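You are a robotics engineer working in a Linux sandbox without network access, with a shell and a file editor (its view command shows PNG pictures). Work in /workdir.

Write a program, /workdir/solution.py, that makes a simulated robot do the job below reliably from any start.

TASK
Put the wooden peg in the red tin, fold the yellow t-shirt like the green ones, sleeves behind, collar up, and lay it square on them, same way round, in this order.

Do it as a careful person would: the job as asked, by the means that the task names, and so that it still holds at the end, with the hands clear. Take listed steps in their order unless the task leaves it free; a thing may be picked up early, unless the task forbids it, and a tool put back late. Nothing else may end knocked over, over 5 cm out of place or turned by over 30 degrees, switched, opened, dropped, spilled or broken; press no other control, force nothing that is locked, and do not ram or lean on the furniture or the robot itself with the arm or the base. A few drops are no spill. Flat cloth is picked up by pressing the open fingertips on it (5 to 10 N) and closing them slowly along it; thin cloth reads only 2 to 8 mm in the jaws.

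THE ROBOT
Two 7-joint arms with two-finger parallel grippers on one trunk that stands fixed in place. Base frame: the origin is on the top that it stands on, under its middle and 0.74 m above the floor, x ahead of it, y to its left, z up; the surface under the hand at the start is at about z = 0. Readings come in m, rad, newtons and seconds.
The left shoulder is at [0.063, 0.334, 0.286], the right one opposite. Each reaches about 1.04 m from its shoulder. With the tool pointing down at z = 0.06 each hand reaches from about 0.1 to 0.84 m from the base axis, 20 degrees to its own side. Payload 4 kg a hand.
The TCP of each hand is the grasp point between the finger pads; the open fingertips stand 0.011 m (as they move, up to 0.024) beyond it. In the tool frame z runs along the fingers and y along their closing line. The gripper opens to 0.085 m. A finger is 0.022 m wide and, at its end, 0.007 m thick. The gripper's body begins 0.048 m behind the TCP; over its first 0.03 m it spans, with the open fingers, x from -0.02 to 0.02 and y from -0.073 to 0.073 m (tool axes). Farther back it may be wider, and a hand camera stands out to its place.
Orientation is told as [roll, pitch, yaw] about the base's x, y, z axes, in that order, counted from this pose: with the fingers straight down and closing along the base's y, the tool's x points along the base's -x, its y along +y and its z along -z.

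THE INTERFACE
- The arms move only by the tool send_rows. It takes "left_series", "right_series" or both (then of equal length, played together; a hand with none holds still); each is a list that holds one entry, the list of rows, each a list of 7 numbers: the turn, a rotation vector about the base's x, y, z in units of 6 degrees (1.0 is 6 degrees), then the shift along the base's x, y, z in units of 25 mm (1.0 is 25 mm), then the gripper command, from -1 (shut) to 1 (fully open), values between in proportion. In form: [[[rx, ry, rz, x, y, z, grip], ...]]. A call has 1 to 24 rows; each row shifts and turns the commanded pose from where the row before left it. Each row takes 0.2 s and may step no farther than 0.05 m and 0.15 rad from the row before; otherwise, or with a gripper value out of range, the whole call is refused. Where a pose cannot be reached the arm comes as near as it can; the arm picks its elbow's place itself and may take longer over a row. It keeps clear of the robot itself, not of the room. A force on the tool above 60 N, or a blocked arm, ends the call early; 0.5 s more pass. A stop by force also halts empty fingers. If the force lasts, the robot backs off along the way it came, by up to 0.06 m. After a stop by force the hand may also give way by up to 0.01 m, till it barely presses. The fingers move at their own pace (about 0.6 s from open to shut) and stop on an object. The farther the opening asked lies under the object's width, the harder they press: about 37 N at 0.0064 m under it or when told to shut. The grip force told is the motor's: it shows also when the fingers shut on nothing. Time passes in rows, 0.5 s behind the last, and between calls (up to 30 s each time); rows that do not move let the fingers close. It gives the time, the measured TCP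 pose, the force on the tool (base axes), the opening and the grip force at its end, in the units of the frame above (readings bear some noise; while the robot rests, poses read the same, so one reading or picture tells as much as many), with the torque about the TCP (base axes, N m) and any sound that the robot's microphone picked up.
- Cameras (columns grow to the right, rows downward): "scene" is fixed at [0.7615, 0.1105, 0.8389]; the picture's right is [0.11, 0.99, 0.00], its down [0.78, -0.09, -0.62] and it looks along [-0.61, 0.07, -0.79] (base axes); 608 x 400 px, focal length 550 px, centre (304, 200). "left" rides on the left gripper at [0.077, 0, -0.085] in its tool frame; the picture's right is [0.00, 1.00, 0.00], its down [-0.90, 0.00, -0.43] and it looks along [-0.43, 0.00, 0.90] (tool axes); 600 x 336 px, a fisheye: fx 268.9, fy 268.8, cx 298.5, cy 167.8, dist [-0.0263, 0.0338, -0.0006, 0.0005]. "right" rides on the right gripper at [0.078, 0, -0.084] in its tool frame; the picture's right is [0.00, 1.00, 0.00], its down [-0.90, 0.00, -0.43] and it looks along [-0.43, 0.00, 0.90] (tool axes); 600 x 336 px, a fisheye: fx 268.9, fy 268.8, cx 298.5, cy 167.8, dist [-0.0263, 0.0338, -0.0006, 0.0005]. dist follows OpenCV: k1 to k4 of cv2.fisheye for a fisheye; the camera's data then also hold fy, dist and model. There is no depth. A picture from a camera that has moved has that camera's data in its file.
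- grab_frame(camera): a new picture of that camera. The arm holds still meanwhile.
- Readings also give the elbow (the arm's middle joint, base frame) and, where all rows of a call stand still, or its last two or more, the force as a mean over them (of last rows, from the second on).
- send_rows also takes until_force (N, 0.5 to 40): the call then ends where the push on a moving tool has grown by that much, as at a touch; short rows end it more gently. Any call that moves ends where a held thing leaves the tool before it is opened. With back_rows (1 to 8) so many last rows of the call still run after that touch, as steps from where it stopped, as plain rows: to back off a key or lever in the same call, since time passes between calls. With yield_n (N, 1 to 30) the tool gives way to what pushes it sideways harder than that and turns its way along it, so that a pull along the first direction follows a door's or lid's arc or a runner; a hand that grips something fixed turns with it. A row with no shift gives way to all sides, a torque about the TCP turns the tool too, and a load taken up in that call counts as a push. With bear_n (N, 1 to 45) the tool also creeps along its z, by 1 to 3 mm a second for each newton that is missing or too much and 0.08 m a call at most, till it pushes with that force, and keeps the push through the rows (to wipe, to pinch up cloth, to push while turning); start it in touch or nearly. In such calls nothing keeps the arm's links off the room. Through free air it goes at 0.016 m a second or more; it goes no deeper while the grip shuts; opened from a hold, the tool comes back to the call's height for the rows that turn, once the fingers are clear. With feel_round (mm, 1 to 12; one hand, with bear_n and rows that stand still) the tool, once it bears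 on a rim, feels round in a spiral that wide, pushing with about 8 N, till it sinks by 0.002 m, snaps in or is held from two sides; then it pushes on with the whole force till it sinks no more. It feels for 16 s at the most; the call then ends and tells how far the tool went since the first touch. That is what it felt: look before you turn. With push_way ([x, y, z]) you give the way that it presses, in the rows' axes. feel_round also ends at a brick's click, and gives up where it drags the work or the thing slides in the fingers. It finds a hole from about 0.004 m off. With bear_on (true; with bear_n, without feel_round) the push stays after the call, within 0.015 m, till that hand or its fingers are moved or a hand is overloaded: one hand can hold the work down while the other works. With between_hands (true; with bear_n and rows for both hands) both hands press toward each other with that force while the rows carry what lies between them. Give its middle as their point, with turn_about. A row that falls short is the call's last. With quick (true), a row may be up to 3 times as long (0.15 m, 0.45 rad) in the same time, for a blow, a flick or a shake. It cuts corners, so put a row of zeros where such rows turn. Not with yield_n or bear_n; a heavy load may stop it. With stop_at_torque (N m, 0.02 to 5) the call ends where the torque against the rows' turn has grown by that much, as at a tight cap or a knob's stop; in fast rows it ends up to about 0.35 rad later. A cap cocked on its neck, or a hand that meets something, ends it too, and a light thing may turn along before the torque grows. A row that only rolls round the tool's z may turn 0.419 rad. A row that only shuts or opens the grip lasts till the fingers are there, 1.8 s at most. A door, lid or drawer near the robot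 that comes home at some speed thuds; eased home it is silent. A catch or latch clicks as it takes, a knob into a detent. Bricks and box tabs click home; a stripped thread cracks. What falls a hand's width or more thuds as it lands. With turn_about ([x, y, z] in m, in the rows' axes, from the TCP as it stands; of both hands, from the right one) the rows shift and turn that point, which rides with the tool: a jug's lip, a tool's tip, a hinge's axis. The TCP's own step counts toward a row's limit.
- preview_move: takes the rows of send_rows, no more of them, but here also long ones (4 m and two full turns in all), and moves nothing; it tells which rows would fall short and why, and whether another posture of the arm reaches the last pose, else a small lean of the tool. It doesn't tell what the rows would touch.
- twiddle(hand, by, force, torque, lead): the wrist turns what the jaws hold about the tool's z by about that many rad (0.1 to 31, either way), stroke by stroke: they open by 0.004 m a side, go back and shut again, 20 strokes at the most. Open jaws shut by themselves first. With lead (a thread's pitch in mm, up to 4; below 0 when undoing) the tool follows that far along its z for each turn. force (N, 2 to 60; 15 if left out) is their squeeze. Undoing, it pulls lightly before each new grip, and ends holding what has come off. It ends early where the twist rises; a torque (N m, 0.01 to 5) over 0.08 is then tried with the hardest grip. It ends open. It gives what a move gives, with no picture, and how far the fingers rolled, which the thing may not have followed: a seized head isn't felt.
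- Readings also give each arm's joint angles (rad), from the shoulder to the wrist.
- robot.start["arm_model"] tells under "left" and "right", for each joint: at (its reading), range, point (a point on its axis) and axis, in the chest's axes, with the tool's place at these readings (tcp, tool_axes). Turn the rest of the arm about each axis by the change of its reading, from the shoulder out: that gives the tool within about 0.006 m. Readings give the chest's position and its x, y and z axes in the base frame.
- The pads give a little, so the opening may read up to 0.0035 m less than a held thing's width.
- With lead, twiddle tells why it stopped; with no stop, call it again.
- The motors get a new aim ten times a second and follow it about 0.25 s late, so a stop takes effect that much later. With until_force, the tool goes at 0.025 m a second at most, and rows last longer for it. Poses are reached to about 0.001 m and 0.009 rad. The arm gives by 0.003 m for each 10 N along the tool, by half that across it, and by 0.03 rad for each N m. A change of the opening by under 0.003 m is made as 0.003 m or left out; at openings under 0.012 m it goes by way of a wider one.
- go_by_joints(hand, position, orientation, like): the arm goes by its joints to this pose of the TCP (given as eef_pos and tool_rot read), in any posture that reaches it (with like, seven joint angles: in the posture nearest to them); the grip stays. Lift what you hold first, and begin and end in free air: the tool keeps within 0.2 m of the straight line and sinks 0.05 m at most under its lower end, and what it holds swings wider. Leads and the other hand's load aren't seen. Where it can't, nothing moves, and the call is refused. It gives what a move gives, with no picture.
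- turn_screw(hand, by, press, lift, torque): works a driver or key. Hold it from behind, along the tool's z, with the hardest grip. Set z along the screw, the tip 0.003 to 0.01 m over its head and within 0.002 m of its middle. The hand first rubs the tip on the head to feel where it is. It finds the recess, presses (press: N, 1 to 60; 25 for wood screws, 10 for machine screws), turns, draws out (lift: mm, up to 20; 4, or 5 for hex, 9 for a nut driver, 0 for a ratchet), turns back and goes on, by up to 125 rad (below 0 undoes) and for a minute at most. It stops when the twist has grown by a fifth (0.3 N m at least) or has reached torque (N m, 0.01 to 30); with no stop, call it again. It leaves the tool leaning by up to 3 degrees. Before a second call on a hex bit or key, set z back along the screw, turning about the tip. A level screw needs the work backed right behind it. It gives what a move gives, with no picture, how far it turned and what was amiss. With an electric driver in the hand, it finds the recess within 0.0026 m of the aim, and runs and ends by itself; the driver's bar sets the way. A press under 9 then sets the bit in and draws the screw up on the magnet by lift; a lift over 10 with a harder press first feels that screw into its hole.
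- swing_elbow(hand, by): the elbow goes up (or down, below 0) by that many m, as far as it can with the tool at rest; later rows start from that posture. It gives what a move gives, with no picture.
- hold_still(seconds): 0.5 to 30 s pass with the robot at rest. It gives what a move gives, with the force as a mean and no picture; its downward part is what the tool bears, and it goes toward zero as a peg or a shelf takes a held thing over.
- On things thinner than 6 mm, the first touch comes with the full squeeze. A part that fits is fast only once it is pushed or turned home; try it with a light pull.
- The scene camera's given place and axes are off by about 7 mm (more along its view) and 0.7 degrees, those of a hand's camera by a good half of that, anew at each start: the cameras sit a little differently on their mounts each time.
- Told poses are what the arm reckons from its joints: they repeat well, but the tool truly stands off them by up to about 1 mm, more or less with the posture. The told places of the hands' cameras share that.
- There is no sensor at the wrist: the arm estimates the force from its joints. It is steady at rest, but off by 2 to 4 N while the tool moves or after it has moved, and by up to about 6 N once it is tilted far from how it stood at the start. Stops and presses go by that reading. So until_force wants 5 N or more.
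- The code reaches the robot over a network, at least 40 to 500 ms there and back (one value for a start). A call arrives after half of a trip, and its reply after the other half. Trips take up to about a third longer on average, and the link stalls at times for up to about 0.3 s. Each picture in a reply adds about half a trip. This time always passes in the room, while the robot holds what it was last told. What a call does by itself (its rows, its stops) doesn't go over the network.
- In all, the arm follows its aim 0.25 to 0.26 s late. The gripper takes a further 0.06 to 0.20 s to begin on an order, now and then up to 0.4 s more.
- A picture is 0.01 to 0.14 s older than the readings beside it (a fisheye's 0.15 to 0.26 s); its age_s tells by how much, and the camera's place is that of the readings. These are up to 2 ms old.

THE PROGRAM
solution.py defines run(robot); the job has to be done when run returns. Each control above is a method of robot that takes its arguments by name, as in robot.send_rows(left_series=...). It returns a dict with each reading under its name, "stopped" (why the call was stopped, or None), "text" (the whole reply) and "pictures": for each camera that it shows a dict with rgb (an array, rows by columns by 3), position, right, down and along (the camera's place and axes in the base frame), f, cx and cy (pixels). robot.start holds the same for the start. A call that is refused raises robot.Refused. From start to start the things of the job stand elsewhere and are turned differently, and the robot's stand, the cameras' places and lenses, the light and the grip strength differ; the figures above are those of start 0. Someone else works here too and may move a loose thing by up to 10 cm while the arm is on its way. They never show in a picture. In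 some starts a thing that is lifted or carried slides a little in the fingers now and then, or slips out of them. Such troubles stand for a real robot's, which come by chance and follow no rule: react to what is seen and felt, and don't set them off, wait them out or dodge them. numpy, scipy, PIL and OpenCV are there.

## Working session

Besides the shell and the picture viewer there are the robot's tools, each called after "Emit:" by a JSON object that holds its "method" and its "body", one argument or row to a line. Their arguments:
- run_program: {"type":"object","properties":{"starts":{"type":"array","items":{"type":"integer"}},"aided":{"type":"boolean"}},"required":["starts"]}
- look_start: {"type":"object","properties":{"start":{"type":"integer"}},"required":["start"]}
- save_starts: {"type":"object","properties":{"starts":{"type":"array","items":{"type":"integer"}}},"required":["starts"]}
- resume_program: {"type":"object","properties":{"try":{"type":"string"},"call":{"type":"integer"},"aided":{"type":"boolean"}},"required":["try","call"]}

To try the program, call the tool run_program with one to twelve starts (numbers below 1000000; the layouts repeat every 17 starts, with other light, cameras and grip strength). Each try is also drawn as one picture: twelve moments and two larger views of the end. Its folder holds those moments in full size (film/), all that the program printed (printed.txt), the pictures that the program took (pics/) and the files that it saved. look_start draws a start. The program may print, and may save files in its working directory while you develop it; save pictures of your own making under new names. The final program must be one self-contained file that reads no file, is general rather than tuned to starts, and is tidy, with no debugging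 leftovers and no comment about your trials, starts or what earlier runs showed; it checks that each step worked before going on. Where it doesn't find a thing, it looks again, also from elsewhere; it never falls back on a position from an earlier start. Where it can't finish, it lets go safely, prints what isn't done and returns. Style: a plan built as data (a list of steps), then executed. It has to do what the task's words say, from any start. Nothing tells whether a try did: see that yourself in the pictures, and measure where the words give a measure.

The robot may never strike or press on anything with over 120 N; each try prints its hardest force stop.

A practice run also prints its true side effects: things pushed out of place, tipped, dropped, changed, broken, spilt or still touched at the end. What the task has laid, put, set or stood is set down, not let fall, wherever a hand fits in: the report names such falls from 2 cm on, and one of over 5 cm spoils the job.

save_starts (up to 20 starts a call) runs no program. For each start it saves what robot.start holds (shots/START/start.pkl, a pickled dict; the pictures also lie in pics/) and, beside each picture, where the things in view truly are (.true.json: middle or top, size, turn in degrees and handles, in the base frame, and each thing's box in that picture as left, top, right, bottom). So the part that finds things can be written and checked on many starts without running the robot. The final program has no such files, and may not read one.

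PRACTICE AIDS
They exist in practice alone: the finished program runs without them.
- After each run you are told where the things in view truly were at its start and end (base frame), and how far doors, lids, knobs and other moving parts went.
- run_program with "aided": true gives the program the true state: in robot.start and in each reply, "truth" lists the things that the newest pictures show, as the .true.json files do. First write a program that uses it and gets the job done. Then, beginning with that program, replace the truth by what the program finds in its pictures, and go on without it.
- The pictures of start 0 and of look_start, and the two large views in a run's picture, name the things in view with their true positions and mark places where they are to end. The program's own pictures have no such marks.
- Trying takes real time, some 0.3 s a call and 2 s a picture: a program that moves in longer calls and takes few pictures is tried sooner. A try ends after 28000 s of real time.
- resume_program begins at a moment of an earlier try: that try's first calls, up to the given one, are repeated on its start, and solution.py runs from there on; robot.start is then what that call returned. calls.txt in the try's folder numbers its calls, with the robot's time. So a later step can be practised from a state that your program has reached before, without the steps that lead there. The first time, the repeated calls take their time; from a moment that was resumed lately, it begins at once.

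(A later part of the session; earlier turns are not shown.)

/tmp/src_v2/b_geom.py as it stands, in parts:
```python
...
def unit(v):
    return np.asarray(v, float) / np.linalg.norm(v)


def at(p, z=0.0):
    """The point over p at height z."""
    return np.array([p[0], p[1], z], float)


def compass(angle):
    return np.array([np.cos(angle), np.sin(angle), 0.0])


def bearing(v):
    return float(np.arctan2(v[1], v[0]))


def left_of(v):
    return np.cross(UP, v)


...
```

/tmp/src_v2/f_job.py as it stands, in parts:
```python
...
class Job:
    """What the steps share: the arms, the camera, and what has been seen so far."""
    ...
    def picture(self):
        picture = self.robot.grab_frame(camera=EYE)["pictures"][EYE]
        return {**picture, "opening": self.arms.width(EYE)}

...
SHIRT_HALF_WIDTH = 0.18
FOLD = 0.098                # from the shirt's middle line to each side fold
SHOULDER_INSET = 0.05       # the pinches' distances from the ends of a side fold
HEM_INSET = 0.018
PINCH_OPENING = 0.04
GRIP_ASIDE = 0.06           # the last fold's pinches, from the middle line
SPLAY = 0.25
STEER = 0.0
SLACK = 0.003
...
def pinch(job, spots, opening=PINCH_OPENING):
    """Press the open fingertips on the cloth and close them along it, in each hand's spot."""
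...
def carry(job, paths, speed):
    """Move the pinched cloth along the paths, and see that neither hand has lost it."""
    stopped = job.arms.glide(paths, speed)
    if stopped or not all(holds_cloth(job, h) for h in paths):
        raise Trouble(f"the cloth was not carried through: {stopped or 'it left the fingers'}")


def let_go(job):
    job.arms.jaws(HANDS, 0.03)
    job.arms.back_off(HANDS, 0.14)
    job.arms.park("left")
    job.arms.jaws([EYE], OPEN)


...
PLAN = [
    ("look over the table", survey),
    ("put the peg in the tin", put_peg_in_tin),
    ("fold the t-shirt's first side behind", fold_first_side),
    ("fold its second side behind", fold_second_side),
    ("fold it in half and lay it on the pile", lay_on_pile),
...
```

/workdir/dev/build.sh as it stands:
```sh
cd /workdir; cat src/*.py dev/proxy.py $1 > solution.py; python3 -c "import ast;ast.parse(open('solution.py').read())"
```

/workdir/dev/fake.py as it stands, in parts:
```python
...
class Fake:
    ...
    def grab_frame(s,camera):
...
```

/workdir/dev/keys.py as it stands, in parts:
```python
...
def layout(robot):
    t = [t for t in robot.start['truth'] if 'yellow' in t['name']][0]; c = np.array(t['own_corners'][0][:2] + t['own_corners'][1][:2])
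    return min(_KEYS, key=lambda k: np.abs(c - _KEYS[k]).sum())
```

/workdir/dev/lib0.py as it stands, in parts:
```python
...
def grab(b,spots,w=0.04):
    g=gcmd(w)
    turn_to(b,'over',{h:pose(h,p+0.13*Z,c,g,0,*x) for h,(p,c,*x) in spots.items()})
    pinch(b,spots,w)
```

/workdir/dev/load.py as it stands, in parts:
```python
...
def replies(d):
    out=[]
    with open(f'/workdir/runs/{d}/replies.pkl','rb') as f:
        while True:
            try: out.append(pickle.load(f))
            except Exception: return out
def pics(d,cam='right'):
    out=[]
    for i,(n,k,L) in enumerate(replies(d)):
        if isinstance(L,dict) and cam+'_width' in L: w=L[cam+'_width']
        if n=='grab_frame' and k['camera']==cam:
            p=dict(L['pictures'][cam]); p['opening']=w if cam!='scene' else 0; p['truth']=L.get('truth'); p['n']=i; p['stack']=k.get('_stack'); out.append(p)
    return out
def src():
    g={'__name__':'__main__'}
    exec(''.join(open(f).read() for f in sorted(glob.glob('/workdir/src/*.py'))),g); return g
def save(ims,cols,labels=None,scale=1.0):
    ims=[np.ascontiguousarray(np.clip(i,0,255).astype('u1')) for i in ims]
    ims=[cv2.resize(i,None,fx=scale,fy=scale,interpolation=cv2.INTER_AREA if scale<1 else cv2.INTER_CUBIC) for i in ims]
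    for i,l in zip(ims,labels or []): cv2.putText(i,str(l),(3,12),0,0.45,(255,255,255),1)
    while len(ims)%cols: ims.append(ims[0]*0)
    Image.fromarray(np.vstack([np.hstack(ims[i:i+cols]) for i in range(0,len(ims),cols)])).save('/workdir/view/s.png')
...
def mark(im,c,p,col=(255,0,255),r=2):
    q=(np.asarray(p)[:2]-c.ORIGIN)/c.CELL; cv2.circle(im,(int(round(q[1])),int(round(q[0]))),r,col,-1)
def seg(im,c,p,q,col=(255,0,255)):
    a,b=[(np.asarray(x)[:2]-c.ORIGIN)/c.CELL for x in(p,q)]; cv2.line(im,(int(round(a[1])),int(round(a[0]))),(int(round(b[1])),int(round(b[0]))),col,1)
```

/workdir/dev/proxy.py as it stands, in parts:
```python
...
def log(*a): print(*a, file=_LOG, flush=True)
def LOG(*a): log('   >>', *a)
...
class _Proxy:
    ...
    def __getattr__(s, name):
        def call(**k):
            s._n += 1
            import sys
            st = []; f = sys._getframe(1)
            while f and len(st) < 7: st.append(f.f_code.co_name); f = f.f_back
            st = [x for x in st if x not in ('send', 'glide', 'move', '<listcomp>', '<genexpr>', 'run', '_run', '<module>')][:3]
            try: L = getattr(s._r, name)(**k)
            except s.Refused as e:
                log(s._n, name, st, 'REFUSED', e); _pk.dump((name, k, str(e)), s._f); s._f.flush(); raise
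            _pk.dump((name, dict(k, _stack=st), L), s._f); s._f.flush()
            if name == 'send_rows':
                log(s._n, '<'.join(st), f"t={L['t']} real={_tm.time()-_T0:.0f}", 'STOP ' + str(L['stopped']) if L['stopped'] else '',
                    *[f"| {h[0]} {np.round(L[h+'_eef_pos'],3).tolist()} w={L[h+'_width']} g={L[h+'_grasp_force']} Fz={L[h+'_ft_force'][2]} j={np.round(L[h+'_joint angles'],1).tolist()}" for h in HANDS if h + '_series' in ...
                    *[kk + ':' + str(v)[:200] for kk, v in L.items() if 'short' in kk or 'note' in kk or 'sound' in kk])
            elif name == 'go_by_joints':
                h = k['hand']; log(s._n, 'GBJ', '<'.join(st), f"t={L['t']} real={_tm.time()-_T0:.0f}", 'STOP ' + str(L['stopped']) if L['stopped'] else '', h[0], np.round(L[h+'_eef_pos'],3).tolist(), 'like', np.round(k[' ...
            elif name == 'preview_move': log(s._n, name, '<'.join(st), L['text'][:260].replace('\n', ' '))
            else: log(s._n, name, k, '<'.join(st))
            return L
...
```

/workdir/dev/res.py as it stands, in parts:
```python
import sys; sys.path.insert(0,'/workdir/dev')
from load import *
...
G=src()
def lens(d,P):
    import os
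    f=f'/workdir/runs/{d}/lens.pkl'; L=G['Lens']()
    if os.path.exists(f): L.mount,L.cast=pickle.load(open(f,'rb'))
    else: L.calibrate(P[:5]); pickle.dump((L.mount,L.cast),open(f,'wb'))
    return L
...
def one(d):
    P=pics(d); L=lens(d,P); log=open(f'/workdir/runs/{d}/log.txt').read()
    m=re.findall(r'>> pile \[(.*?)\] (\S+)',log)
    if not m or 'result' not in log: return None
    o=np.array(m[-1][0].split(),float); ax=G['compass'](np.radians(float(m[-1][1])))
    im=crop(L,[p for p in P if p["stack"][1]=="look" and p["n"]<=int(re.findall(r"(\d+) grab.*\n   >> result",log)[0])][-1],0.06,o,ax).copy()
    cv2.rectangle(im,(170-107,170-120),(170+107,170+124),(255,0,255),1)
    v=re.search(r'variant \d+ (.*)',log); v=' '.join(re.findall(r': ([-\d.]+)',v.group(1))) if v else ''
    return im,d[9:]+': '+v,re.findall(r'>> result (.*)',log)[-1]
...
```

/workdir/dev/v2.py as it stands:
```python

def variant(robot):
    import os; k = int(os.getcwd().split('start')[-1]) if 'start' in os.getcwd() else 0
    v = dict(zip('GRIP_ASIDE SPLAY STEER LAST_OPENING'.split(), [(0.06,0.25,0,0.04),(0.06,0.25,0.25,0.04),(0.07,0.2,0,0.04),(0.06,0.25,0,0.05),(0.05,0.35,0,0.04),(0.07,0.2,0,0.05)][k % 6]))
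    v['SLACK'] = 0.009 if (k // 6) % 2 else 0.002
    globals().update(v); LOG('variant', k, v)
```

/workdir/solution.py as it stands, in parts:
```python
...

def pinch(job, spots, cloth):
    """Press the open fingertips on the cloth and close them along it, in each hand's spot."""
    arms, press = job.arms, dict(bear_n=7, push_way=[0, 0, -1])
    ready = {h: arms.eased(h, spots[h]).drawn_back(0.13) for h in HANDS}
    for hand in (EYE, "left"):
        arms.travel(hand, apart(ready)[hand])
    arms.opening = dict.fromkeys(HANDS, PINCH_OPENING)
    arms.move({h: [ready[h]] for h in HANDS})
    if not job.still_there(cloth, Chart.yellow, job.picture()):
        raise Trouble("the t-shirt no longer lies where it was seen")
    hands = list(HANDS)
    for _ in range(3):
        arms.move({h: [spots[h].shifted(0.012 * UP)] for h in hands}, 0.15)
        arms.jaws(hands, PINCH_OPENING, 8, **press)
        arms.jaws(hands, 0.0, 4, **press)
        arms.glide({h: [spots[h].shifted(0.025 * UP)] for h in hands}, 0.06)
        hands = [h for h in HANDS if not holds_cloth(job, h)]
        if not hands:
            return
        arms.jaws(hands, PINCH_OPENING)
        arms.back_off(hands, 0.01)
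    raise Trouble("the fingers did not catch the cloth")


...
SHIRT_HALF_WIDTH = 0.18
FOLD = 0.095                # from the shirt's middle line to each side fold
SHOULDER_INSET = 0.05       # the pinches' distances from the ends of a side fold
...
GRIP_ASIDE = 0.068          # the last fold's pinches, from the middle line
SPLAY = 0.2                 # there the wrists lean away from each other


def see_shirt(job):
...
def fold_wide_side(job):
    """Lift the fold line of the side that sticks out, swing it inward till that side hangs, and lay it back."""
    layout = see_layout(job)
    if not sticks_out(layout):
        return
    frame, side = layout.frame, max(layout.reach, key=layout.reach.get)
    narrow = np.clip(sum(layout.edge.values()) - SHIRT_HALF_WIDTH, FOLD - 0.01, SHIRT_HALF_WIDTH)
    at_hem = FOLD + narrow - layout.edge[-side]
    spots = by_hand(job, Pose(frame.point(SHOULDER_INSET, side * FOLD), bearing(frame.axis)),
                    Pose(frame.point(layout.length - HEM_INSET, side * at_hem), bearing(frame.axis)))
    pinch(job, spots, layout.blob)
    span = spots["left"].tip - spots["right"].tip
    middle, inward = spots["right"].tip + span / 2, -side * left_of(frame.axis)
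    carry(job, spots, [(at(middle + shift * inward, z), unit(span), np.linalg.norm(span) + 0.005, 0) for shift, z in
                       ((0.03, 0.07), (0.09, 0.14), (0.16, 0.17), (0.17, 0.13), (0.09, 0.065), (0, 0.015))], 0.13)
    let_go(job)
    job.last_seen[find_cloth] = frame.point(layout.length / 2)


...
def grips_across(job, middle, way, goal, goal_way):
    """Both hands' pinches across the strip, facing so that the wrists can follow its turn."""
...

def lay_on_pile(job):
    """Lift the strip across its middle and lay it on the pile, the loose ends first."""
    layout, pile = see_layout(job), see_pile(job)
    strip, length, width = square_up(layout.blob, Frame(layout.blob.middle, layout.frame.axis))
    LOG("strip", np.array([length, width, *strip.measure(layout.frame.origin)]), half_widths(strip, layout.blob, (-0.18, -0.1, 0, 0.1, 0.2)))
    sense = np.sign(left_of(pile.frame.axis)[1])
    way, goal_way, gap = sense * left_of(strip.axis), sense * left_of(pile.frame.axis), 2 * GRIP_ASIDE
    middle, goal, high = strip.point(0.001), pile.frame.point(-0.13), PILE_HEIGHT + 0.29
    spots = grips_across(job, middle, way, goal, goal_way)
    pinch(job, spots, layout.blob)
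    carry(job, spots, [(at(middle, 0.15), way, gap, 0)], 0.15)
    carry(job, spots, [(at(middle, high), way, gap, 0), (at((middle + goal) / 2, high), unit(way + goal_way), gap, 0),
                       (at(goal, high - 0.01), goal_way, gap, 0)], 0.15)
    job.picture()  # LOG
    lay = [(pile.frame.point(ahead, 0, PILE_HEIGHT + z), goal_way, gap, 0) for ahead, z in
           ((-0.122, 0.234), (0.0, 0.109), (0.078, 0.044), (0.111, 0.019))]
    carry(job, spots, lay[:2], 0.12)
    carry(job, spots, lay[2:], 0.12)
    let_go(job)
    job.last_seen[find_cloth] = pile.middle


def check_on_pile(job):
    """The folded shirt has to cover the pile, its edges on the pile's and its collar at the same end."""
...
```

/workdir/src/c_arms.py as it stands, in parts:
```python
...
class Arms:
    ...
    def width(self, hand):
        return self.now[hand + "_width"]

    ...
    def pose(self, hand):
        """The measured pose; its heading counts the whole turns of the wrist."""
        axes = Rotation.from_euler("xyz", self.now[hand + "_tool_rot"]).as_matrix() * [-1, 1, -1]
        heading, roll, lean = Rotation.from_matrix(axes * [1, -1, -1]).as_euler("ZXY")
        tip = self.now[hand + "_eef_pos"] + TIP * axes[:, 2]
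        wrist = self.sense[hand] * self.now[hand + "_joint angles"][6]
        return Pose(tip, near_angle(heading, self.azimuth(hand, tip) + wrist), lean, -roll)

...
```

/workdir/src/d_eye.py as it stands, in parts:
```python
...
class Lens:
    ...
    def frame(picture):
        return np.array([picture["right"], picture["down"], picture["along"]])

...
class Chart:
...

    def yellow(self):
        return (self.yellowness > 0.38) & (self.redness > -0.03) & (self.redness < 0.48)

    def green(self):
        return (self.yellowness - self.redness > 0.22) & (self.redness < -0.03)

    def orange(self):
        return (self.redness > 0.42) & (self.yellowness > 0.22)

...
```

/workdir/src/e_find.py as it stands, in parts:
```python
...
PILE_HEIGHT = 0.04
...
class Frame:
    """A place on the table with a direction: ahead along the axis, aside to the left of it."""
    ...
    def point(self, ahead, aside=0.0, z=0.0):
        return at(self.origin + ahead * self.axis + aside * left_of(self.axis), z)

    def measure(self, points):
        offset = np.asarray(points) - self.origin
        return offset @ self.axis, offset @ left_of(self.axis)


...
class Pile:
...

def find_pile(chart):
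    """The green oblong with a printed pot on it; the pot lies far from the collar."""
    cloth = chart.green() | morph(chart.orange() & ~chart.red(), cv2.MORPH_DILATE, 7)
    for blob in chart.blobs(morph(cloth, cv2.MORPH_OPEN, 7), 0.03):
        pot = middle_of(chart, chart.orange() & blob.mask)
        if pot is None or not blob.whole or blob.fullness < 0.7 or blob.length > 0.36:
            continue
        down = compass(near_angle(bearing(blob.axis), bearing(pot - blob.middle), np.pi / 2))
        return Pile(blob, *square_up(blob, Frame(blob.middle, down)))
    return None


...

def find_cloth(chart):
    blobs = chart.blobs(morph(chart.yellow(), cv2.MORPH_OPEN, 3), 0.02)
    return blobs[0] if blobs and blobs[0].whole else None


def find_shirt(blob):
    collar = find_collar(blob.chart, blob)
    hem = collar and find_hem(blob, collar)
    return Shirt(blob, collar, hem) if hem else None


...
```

```bash
cd /workdir && nproc && cat > dev/prep.py <<'E'
# state for resumed experiments on the last fold: python3 dev/prep.py 010_start77 ...
import sys; sys.path.insert(0,'/workdir/dev')
from load import *
from res import lens,G
for d in sys.argv[1:]:
    P=pics(d); L=lens(d,P); log=open(f'/workdir/runs/{d}/log.txt').read()
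    import re
    n=int(re.findall(r'(\d+) grab.*\n   >> pile.*\n   >> strip',log)[0]); i=[p['n'] for p in P].index(n)
    pile=G['find_pile'](G['Chart'](L,[P[i]],0.04)); blob=G['find_cloth'](G['Chart'](L,[P[i-1]],0.004))
    ax=blob.axis*np.sign(blob.axis@(pile.middle-blob.middle)); st,ln,w=G['square_up'](blob,G['Frame'](blob.middle,ax))
    g=[t for p in P for t in p['truth'] or [] if 'folded' in t['name'] and t['centre'][2]>0.02][-1]
    pickle.dump(dict(start={k:v for k,v in replies(d)[0][2].items() if k not in('pictures',)},mount=L.mount,cast=L.cast,pile=(pile.frame.origin,pile.frame.axis,pile.length,pile.width),strip=(st.origin,st.axis,ln,w),g=g),open(f'/workdir/runs/{d}/state.pkl','wb'))
    print(d,'call',n,np.round([ln,w],3))
E
python3 dev/prep.py 010_start77 010_start82 010_start89 010_start79 009_start63 009_start75 2>&1 | tail -7
cat > dev/exp.py <<'E'


# ================= resumed experiments
import json as _js, fcntl as _fc
def pop():
    with open('/workdir/dev/queue.json', 'r+') as f:
        _fc.flock(f, _fc.LOCK_EX); q = _js.load(f); v = q.pop(0); f.seek(0); f.truncate(); _js.dump(q, f)
    return v
def setup(robot):
    V = pop(); LOG('variant', V); S = _pk.load(open(f"/workdir/runs/{V['src']}/state.pkl", 'rb'))
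    robot.start = {**S['start'], **robot.hold_still(seconds=0.5)}
    job = Job(robot); job.lens.mount, job.lens.cast = S['mount'], S['cast']
    job.pile = Pile(None, Frame(*S['pile'][:2]), *S['pile'][2:]); job.still_there = lambda *a: True; job.g = S['g']
    return job, V, Frame(*S['strip'][:2])
def note(job, tag, cam='scene'):
    L = job.robot.grab_frame(camera=cam); Y = [t for t in L.get('truth') or [] if 'yellow' in t['name']]
    if not Y: return LOG('N', tag, 'unseen')
    l, r = job.arms.pose('left').tip, job.arms.pose('right').tip; F = Frame((l + r) / 2, -left_of(unit(at(l - r))))
    f = lambda p: [int(1000 * x) for x in (*F.measure(np.array(p)), p[2] - F.origin[2])]
    LOG('N', tag, job.arms.now['t'], 'w', job.arms.width('left'), job.arms.width('right'), str([f(c) for c in Y[0]['own_corners']] + [f(Y[0]['neck'])]).replace(' ', ''))
def finish(job):
    let_go(job); job.last_seen[find_cloth] = job.pile.middle
    LOG("pile", job.pile.middle, np.degrees(bearing(job.pile.frame.axis)), 0, 0)
    try: check_on_pile(job)
    except Trouble as t: LOG(t)
E
cat > dev/x2.py <<'E'
def _run(robot):
    global GRIP_ASIDE, SPLAY, PINCH_OPENING
    job, V, strip = setup(robot); pile = job.pile
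    GRIP_ASIDE, SPLAY, PINCH_OPENING = V['aside'], V['splay'], V['open']
    sense = np.sign(left_of(pile.frame.axis)[1])
    way, goal_way, gap = sense * left_of(strip.axis), sense * left_of(pile.frame.axis), 2 * GRIP_ASIDE
    middle, goal, high = strip.point(0.001), pile.frame.point(-0.13), PILE_HEIGHT + 0.29
    spots = grips_across(job, middle, way, goal, goal_way)
    pinch(job, spots, None); note(job, 'pinch')
    for z in (0.08, 0.15, 0.21, 0.27):
        carry(job, spots, [(at(middle, z), way, gap, 0)], 0.2); note(job, z)
    robot.hold_still(seconds=2); note(job, 'wait')
    for st in (0.5, -0.1, 0):
        carry(job, {h: replace(p, lean=p.lean + np.sign(p.lean) * st) for h, p in spots.items()}, [(at(middle, 0.28), way, gap, 0)], 0.2); note(job, f'steer {st}')
E
echo '[{"src":"010_start77","aside":0.052,"splay":0.33,"open":0.06},{"src":"010_start77","aside":0.075,"splay":0.2,"open":0.06}]' > dev/queue.json
sh dev/build.sh "dev/exp.py dev/x2.py"
```

```text
2
010_start89 call 92 [0.498 0.193]
010_start79 call 88 [0.493 0.194]
Traceback (most recent call last):
  File "/workdir/dev/prep.py", line 8, in <module>
    n=int(re.findall(r'(\d+) grab.*\n   >> pile.*\n   >> strip',log)[0]); i=[p['n'] for p in P].index(n)
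          ~~~~~~~~~~~~~~~~~~~~~~~~~~~~~~~~~~~~~~~~~~~~~~~~~~~~~~~~~~^^^
IndexError: list index out of range
```

Emit:
{"method": "resume_program", "body": {
  "try": "010_start77",
  "call": 92,
  "aided": true
}}

```text
start 77: the program ran to its end; ended at 298 s after 28 calls; force stops 0; side effects: gt tee is still touched; picture: runs/011_start77/film.png
truly, at the start (base frame, m): wooden peg middle [0.234, 0.288, 0.008], turned 171.0 degrees; tin top [0.371, 0.335, 0.004], turned 47.0 degrees; yellow gardening t-shirt middle [0.191, -0.09, 0.011], its own corners (two of the hem, then the upper outer ends) [[0.455, -0.071, 0.004], [0.175, 0.137, 0.002], [0.124, 0.013, 0.001], [0.176, -0.258, 0.019]], the middle of its top edge [0.034, -0.161, 0.002], 62% lying open; red tin middle [0.371, 0.335, 0.02], turned 47.0 degrees; leaflet middle [0.609, 0.65, 0.133], turned 45.0 degrees; folded green t-shirt middle [0.553, 0.199, 0.031], turned 48.0 degrees; case roof middle [0.707, 0.439, 0.045], turned 45.0 degrees; folded green t-shirt middle [0.552, 0.194, 0.01], turned 45.0 degrees; pothos cutting middle [0.781, 0.308, 0.052], turned 45.0 degrees
truly, at the end (base frame, m): wooden peg middle [0.371, 0.338, 0.012], turned 136.0 degrees; tin top [0.371, 0.335, 0.004], turned 47.0 degrees; yellow gardening t-shirt middle [0.332, -0.113, 0.181], its own corners (two of the hem, then the upper outer ends) [[0.377, -0.157, 0.057], [0.286, -0.057, 0.049], [0.351, -0.12, 0.121], [0.336, -0.088, 0.138]], the middle of its top edge [0.308, -0.123, 0.064], 9% lying open
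```

Emit:
{"method": "resume_program", "body": {
  "try": "010_start77",
  "call": 92,
  "aided": true
}}

```text
start 77: the program ran to its end; ended at 298 s after 28 calls; force stops 0; side effects: gt tee is still touched; picture: runs/012_start77/film.png
truly, at the start (base frame, m): wooden peg middle [0.234, 0.288, 0.008], turned 171.0 degrees; tin top [0.371, 0.335, 0.004], turned 47.0 degrees; yellow gardening t-shirt middle [0.191, -0.09, 0.011], its own corners (two of the hem, then the upper outer ends) [[0.455, -0.071, 0.004], [0.175, 0.137, 0.002], [0.124, 0.013, 0.001], [0.176, -0.258, 0.019]], the middle of its top edge [0.034, -0.161, 0.002], 62% lying open; red tin middle [0.371, 0.335, 0.02], turned 47.0 degrees; leaflet middle [0.609, 0.65, 0.133], turned 45.0 degrees; folded green t-shirt middle [0.553, 0.199, 0.031], turned 48.0 degrees; case roof middle [0.707, 0.439, 0.045], turned 45.0 degrees; folded green t-shirt middle [0.552, 0.194, 0.01], turned 45.0 degrees; pothos cutting middle [0.781, 0.308, 0.052], turned 45.0 degrees
truly, at the end (base frame, m): wooden peg middle [0.371, 0.338, 0.012], turned 136.0 degrees; tin top [0.371, 0.335, 0.004], turned 47.0 degrees; yellow gardening t-shirt middle [0.335, -0.116, 0.177], its own corners (two of the hem, then the upper outer ends) [[0.384, -0.152, 0.058], [0.293, -0.06, 0.05], [0.343, -0.123, 0.118], [0.355, -0.11, 0.114]], the middle of its top edge [0.305, -0.133, 0.059], 10% lying open
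```

```bash
cd /workdir; ls runs | tail -3; for d in $(ls runs | tail -2); do grep '>>' runs/$d/log.txt; tail -2 runs/$d/log.txt | cut -c1-80; done
```

```text
010_start91
011_start77
012_start77
   >> variant {'src': '010_start77', 'aside': 0.052, 'splay': 0.33, 'open': 0.06}
   >> N pinch 277.3 w 0.0067 0.0072 [[211,-47,-19],[218,42,-19],[-97,-30,-16],[-103,43,-20],[-207,7,-19]]
   >> N 0.08 279.2 w 0.0067 0.0072 [[183,-52,-78],[195,30,-78],[-71,-28,-74],[-74,49,-79],[-181,16,-78]]
   >> N 0.15 281.1 w 0.0067 0.0072 [[120,-51,-147],[129,28,-147],[-14,-35,-110],[18,28,-132],[-116,8,-147]]
   >> N 0.21 283.1 w 0.0067 0.0072 [[47,-51,-207],[58,33,-208],[0,-31,-146],[16,12,-140],[-32,10,-207]]
   >> N 0.27 285.2 w 0.0067 0.0072 [[10,-54,-221],[6,63,-230],[-3,-30,-148],[11,12,-142],[-34,12,-214]]
   >> N wait 285.2 w 0.0067 0.0072 [[11,-54,-221],[11,63,-230],[-1,-30,-148],[13,12,-142],[-28,12,-214]]
   >> N steer 0.5 292.0 w 0.0067 0.0072 [[28,-32,-210],[-2,15,-228],[18,-28,-138],[34,10,-129],[21,4,-204]]
   >> N steer -0.1 295.2 w 0.0067 0.0072 [[5,-72,-221],[10,86,-228],[0,-14,-157],[17,16,-141],[-29,10,-211]]
   >> N steer 0 297.6 w 0.0067 0.0072 [[2,-59,-222],[5,74,-230],[8,-15,-158],[20,17,-141],[-23,11,-215]]
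28 grab_frame {'camera': 'scene'} note<_run_code<_run_module_as_main
   >> N steer 0 297.6 w 0.0067 0.0072 [[2,-59,-222],[5,74,-230],[8,-15,-158],[20
   >> variant {'src': '010_start77', 'aside': 0.075, 'splay': 0.2, 'open': 0.06}
   >> N pinch 277.7 w 0.0067 0.0061 [[215,-49,-19],[221,44,-19],[-101,-34,-16],[-110,41,-20],[-209,1,-19]]
   >> N 0.08 279.7 w 0.0067 0.0061 [[187,-50,-78],[195,37,-78],[-74,-35,-75],[-80,44,-79],[-186,7,-78]]
   >> N 0.15 281.8 w 0.0067 0.0061 [[118,-52,-148],[127,33,-148],[-9,-46,-123],[17,13,-149],[-120,12,-148]]
   >> N 0.21 283.6 w 0.0067 0.0061 [[55,-50,-207],[61,36,-208],[5,-31,-149],[22,-5,-161],[-42,4,-207]]
   >> N 0.27 285.7 w 0.0067 0.0061 [[12,-51,-220],[4,51,-227],[0,-31,-149],[15,-3,-162],[-44,5,-217]]
   >> N wait 285.7 w 0.0067 0.0061 [[16,-51,-220],[11,52,-227],[2,-31,-149],[17,-3,-162],[-39,5,-218]]
   >> N steer 0.5 292.0 w 0.0067 0.0061 [[27,-33,-209],[1,38,-220],[8,-28,-142],[31,5,-150],[-16,4,-216]]
   >> N steer -0.1 294.8 w 0.0067 0.0061 [[9,-71,-222],[10,72,-230],[-1,-13,-162],[13,-16,-168],[-40,6,-219]]
   >> N steer 0 297.2 w 0.0067 0.0061 [[10,-62,-221],[8,67,-229],[1,-13,-161],[18,-11,-165],[-33,6,-220]]
28 grab_frame {'camera': 'scene'} note<_run_code<_run_module_as_main
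   >> N steer 0 297.2 w 0.0067 0.0061 [[10,-62,-221],[8,67,-229],[1,-13,-161],[1
```

```bash
cd /workdir && cat > /tmp/t4.py <<'E'
import sys; sys.path.insert(0,'/workdir/dev')
from load import *
G=src()
class R: pass
for d in ['010_start77','010_start82','010_start89','010_start91','009_start67','009_start61']:
    Rr=replies(d); r=R(); r.start=Rr[0][2]; A=G['Arms'](r); o=[]
    for n,k,L in Rr:
        if n=='send_rows' and 'lay_on_pile' in k['_stack'] and k['_stack'][0] in('carry','pinch'):
            A.now=L; o.append([int(round(100*A.pose(h).lean)) for h in('left','right')]+[int(L[h+'_width']*1e4) for h in('left','right')])
    print(d,str(o[2:]).replace(' ',''))
from res import lens
d='010_start80'; P=pics(d); L=lens(d,P); c=G['Chart'](L,[P[-1]],0.004); b=G['find_cloth'](c); s=G['find_shirt'](b); print(s.collar,b.axis,b.length,b.width)
im=c.rgb.copy(); mark(im,c,s.collar.origin); seg(im,c,s.collar.origin,s.collar.point(0.4)); save([im[120:450,140:420]],1,None,1.5)
E
python3 /tmp/t4.py
```

```text
010_start77 [[-20,20,61,64],[-20,20,51,64],[-20,20,47,45],[-20,20,47,45],[-20,20,47,45]]
010_start82 [[-20,20,53,60],[-19,20,53,53],[-20,20,47,44],[-20,20,47,44],[-20,20,47,44]]
010_start89 [[-20,21,53,65],[-20,20,55,65],[-20,20,43,53],[-20,20,43,53],[-20,20,43,53]]
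010_start91 [[-20,20,56,49],[-20,20,53,49],[-20,20,49,46],[-20,20,49,46],[-20,20,49,46]]
009_start67 [[-25,25,52,47],[-50,50,47,40],[-50,49,47,40],[-25,26,47,44]]
009_start61 [[-25,25,65,47],[-46,50,47,36],[-50,51,47,36],[-23,24,47,36]]
Frame(origin=array([ 0.1344, -0.2954,  0.    ]), axis=array([ 0.70886794,  0.70534123, -0.        ])) [0.73715415 0.67572462 0.        ] 0.4938047174042595 0.19366003145987473
```

View /workdir/view/s.png

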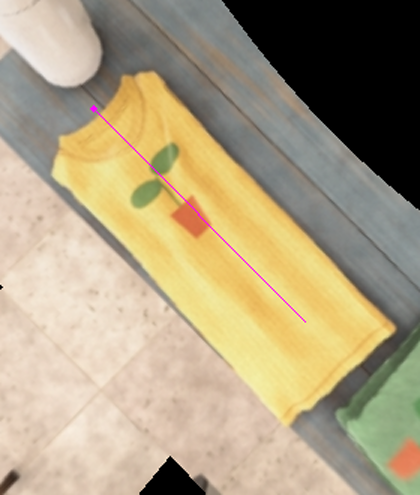

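```bash
cd /workdir && cat > /tmp/t5.py <<'E'
import sys; sys.path.insert(0,'/workdir/dev')
from load import *
from res import lens,G
d='010_start80'; P=pics(d); L=lens(d,P); c=G['Chart'](L,[P[-1]],0.004); b=G['find_cloth'](c); print('cast',L.cast)
from scipy.ndimage import binary_fill_holes
hull=cv2.fillConvexPoly(np.zeros(c.SHAPE,'u1'),cv2.convexHull(np.argwhere(b.mask)[:,::-1].astype('i4')),1)>0
bad=G['morph'](hull,cv2.MORPH_ERODE,9)&~b.mask
print(bad.sum(),np.percentile(c.rgb[bad],[10,50,90],0).round(),np.percentile(c.redness[bad],[5,50,95]).round(2),np.percentile(c.yellowness[bad],[5,50,95]).round(2))
lv=c.green()&b.mask&(c.rgb[...,0]<200); print('leaves',np.percentile(c.rgb[lv],50,0),np.percentile(c.redness[lv],[5,50,95]).round(2),np.percentile(c.yellowness[lv],[5,50,95]).round(2))
# statistics of saturation over all runs
for d in sorted(x.split('/')[-1] for x in glob.glob('/workdir/runs/0[01][09]_*') if 'start62' not in x):
    P=pics(d); L=lens(d,P); Q=[p for p in P if p['stack'][1]=='look' and p['position'][2]>0.5][-1]; c=G['Chart'](L,[Q],0.004); b=G['find_cloth'](c)
    if b is None: continue
    m=G['morph'](b.mask,cv2.MORPH_ERODE,5)&c.yellow(); print(d[-2:],L.cast.round(2),np.percentile(c.rgb[m],95,0).round(),np.percentile(c.redness[m],[1,50]).round(2),np.percentile(c.yellowness[m],[1,50]).round(2),end=' | ')
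E
python3 /tmp/t5.py | sed 's/  */ /g'
```

```text
cast [-0.00879908 0.02584434]
377 [[198. 168. 118.]
 [243. 232. 153.]
 [244. 236. 160.]] [0.04 0.05 0.15] [0.26 0.35 0.38]
leaves [130.2461 148.46875 88.375 ] [-0.13 -0.11 -0.04] [0.37 0.44 0.5 ]
60 [-0.06 -0.04] [251. 221. 129.] [0.12 0.23] [0.5 0.61] | 61 [-0.13 -0.07] [234. 205. 112.] [0.16 0.27] [0.55 0.66] | 63 [0. 0.02] [255. 250. 148.] [0. 0.05] [0.44 0.52] | 64 [-0.06 -0.03] [255. 237. 146.] [0.1 0.18] [0.46 0.55] | 66 [-0.01 -0.03] [255. 242. 147.] [0.04 0.12] [0.47 0.56] | 67 [-0.03 -0.03] [249. 201. 108.] [0.15 0.27] [0.53 0.67] | 70 [-0.1 -0.08] [255. 236. 147.] [0.12 0.22] [0.47 0.59] | 74 [-0.04 -0.02] [255. 218. 118.] [0.12 0.24] [0.53 0.64] | 75 [-0.05 0. ] [226. 189. 99.] [0.14 0.25] [0.54 0.65] | 76 [-0.05 -0.05] [216. 173. 89.] [0.09 0.28] [0.53 0.68] | 77 [-0.12 -0.03] [245. 239. 146.] [0.1 0.18] [0.46 0.56] | 79 [-0.11 -0.07] [236. 198. 105.] [0.09 0.29] [0.51 0.67] | 80 [-0.01 0.03] [243. 226. 144.] [0.06 0.14] [0.39 0.51] | 81 [-0.03 -0.01] [255. 221. 119.] [0.13 0.22] [0.52 0.62] | 82 [-0.04 -0.06] [255. 245. 145.] [0.06 0.16] [0.52 0.62] | 83 [-0.02 0.01] [225. 174. 82.] [0.09 0.28] [0.55 0.69] | 84 [-0.1 -0.06] [194. 158. 81.] [0.1 0.29] [0.53 0.69] | 88 [0.07 0.06] [255. 188. 86.] [0.09 0.27] [0.56 0.69] | 89 [-0.06 -0.03] [255. 246. 141.] [0.06 0.14] [0.52 0.6 ] | 91 [-0.07 0.02] [237. 222. 131.] [0.09 0.17] [0.45 0.53] | 
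```

```bash
cd /workdir && python3 - <<'E'
def sub(f,a,b):
    s=open(f).read(); assert s.count(a)==1,(f,a,s.count(a)); open(f,'w').write(s.replace(a,b))
def cut(f,a,b,new=''):
    s=open(f).read(); i=s.index(a); j=s.index(b,i); open(f,'w').write(s[:i]+new+s[j:])
D='src/d_eye.py'
cut(D,'    def yellow(self)','    def orange(self)','''    def glaring(self):
        return self.rgb[..., :2].min(-1) > 205

    def yellow(self):
        pale = self.glaring() & (self.yellowness - self.redness > 0.18)
        return pale | (self.yellowness > 0.38) & (self.redness > -0.03) & (self.redness < 0.48)

    def green(self):
        return (self.yellowness - self.redness > 0.22) & (self.redness < -0.03) & ~self.glaring()

''')
F='src/f_job.py'
sub(F,'PINCH_OPENING = 0.04\n\n\n','\n')
sub(F,'def pinch(job, spots, cloth):','def pinch(job, spots, cloth, opening=0.04):')
s=open(F).read().replace('PINCH_OPENING','opening'); open(F,'w').write(s)
sub(F,'FOLD = 0.095 ','FOLD = 0.098 ')
sub(F,'''SPLAY = 0.2                 # there the wrists lean away from each other
''','''SPLAY = 0.2                 # there the wrists lean away from each other
STEER = 0.3                 # leaning them this much farther keeps the hanging sides shut
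''')
cut(F,'    pinch(job, spots, layout.blob)\n    carry(job, spots, [(at(middle, 0.15)','    let_go(job)\n    job.last_seen[find_cloth] = pile.middle','''    pinch(job, spots, layout.blob, 0.06)
    steered = {h: replace(pose, lean=pose.lean + np.copysign(STEER, pose.lean)) for h, pose in spots.items()}
    forward = np.sign(left_of(compass(spots["left"].heading)) @ strip.axis)
    carry(job, steered, [(at(middle, 0.15), way, gap, 0)], 0.15)
    carry(job, steered, [(at(middle, high), way, gap, 0), (at((middle + goal) / 2, high), unit(way + goal_way), gap, 0),
                         (at(goal, high - 0.01), goal_way, gap, 0)], 0.15)
    job.picture()  # LOG
    lay = [(pile.frame.point(ahead, 0, PILE_HEIGHT + z), goal_way, gap, forward * roll) for ahead, z, roll in
           ((-0.122, 0.223, 0), (0.0, 0.099, 0), (0.072, 0.04, 0.15), (0.103, 0.019, 0.3))]
    carry(job, steered, lay[:2], 0.12)
    carry(job, spots, lay[2:], 0.12)
''')
sub(F,'PILE_HEIGHT + 0.29','PILE_HEIGHT + 0.28')
open('dev/v3.py','w').write('''
def variant(robot):
    import os; k = int(os.getcwd().split('start')[-1]) if 'start' in os.getcwd() else 0
    v = dict(zip('GRIP_ASIDE SPLAY STEER'.split(), [(0.06,0.25,0.1),(0.06,0.25,0.25),(0.06,0.25,0.4),(0.075,0.17,0.2),(0.075,0.17,0.45),(0.068,0.2,0.3)][k % 6]))
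    globals().update(v); LOG('variant', k, v); PLAN[-1].attempts = 1
    import warnings; warnings.simplefilter('ignore')
''')
E
cat > /tmp/t6.py <<'E'
import sys; sys.path.insert(0,'/workdir/dev')
from load import *
from res import lens,G
d='010_start80'; P=pics(d); L=lens(d,P); c=G['Chart'](L,[P[-1]],0.004); b=G['find_cloth'](c); l=G['measure_layout'](G['find_shirt'](b)); print(l.length,l.edge,l.reach)
for d in ('010_start80','009_start63','010_start82','010_start89'):
    P=pics(d); L=lens(d,P); print([ (lambda x: x is not None and np.round(x.middle,3).tolist())(G[f](G['Chart'](L,P[:4],z))) for f,z in (('find_peg',0.012),('find_pile',0.04),('find_cloth',0))], G['find_table_edge'](G['Chart'](L,P[:4],0)).axis.round(3))
E
python3 /tmp/t6.py; sh dev/build.sh dev/v3.py && python3 dev/fake.py 17 2>&1 | tail -2
```

```text
0.48657423911094677 {1: np.float64(0.09287185658004483), -1: np.float64(0.09581888136570446)} {1: np.float64(0.09654870139360429), -1: np.float64(0.10061146808862688)}
[[0.247, 0.255, 0.012], [0.529, 0.178, 0.04], [0.195, -0.056, 0.0]] [ 0.707 -0.708 -0.   ]
[[0.247, 0.255, 0.012], [0.53, 0.18, 0.04], [0.199, -0.056, 0.0]] [ 0.709 -0.705 -0.   ]
[[0.258, 0.231, 0.012], [0.524, 0.115, 0.04], [0.222, -0.108, 0.0]] [ 0.71  -0.704 -0.   ]
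[[0.221, 0.264, 0.012], [0.52, 0.174, 0.04], [0.194, -0.076, 0.0]] [ 0.712 -0.703 -0.   ]
Done: the peg is in the tin and the t-shirt lies folded on the pile.
```

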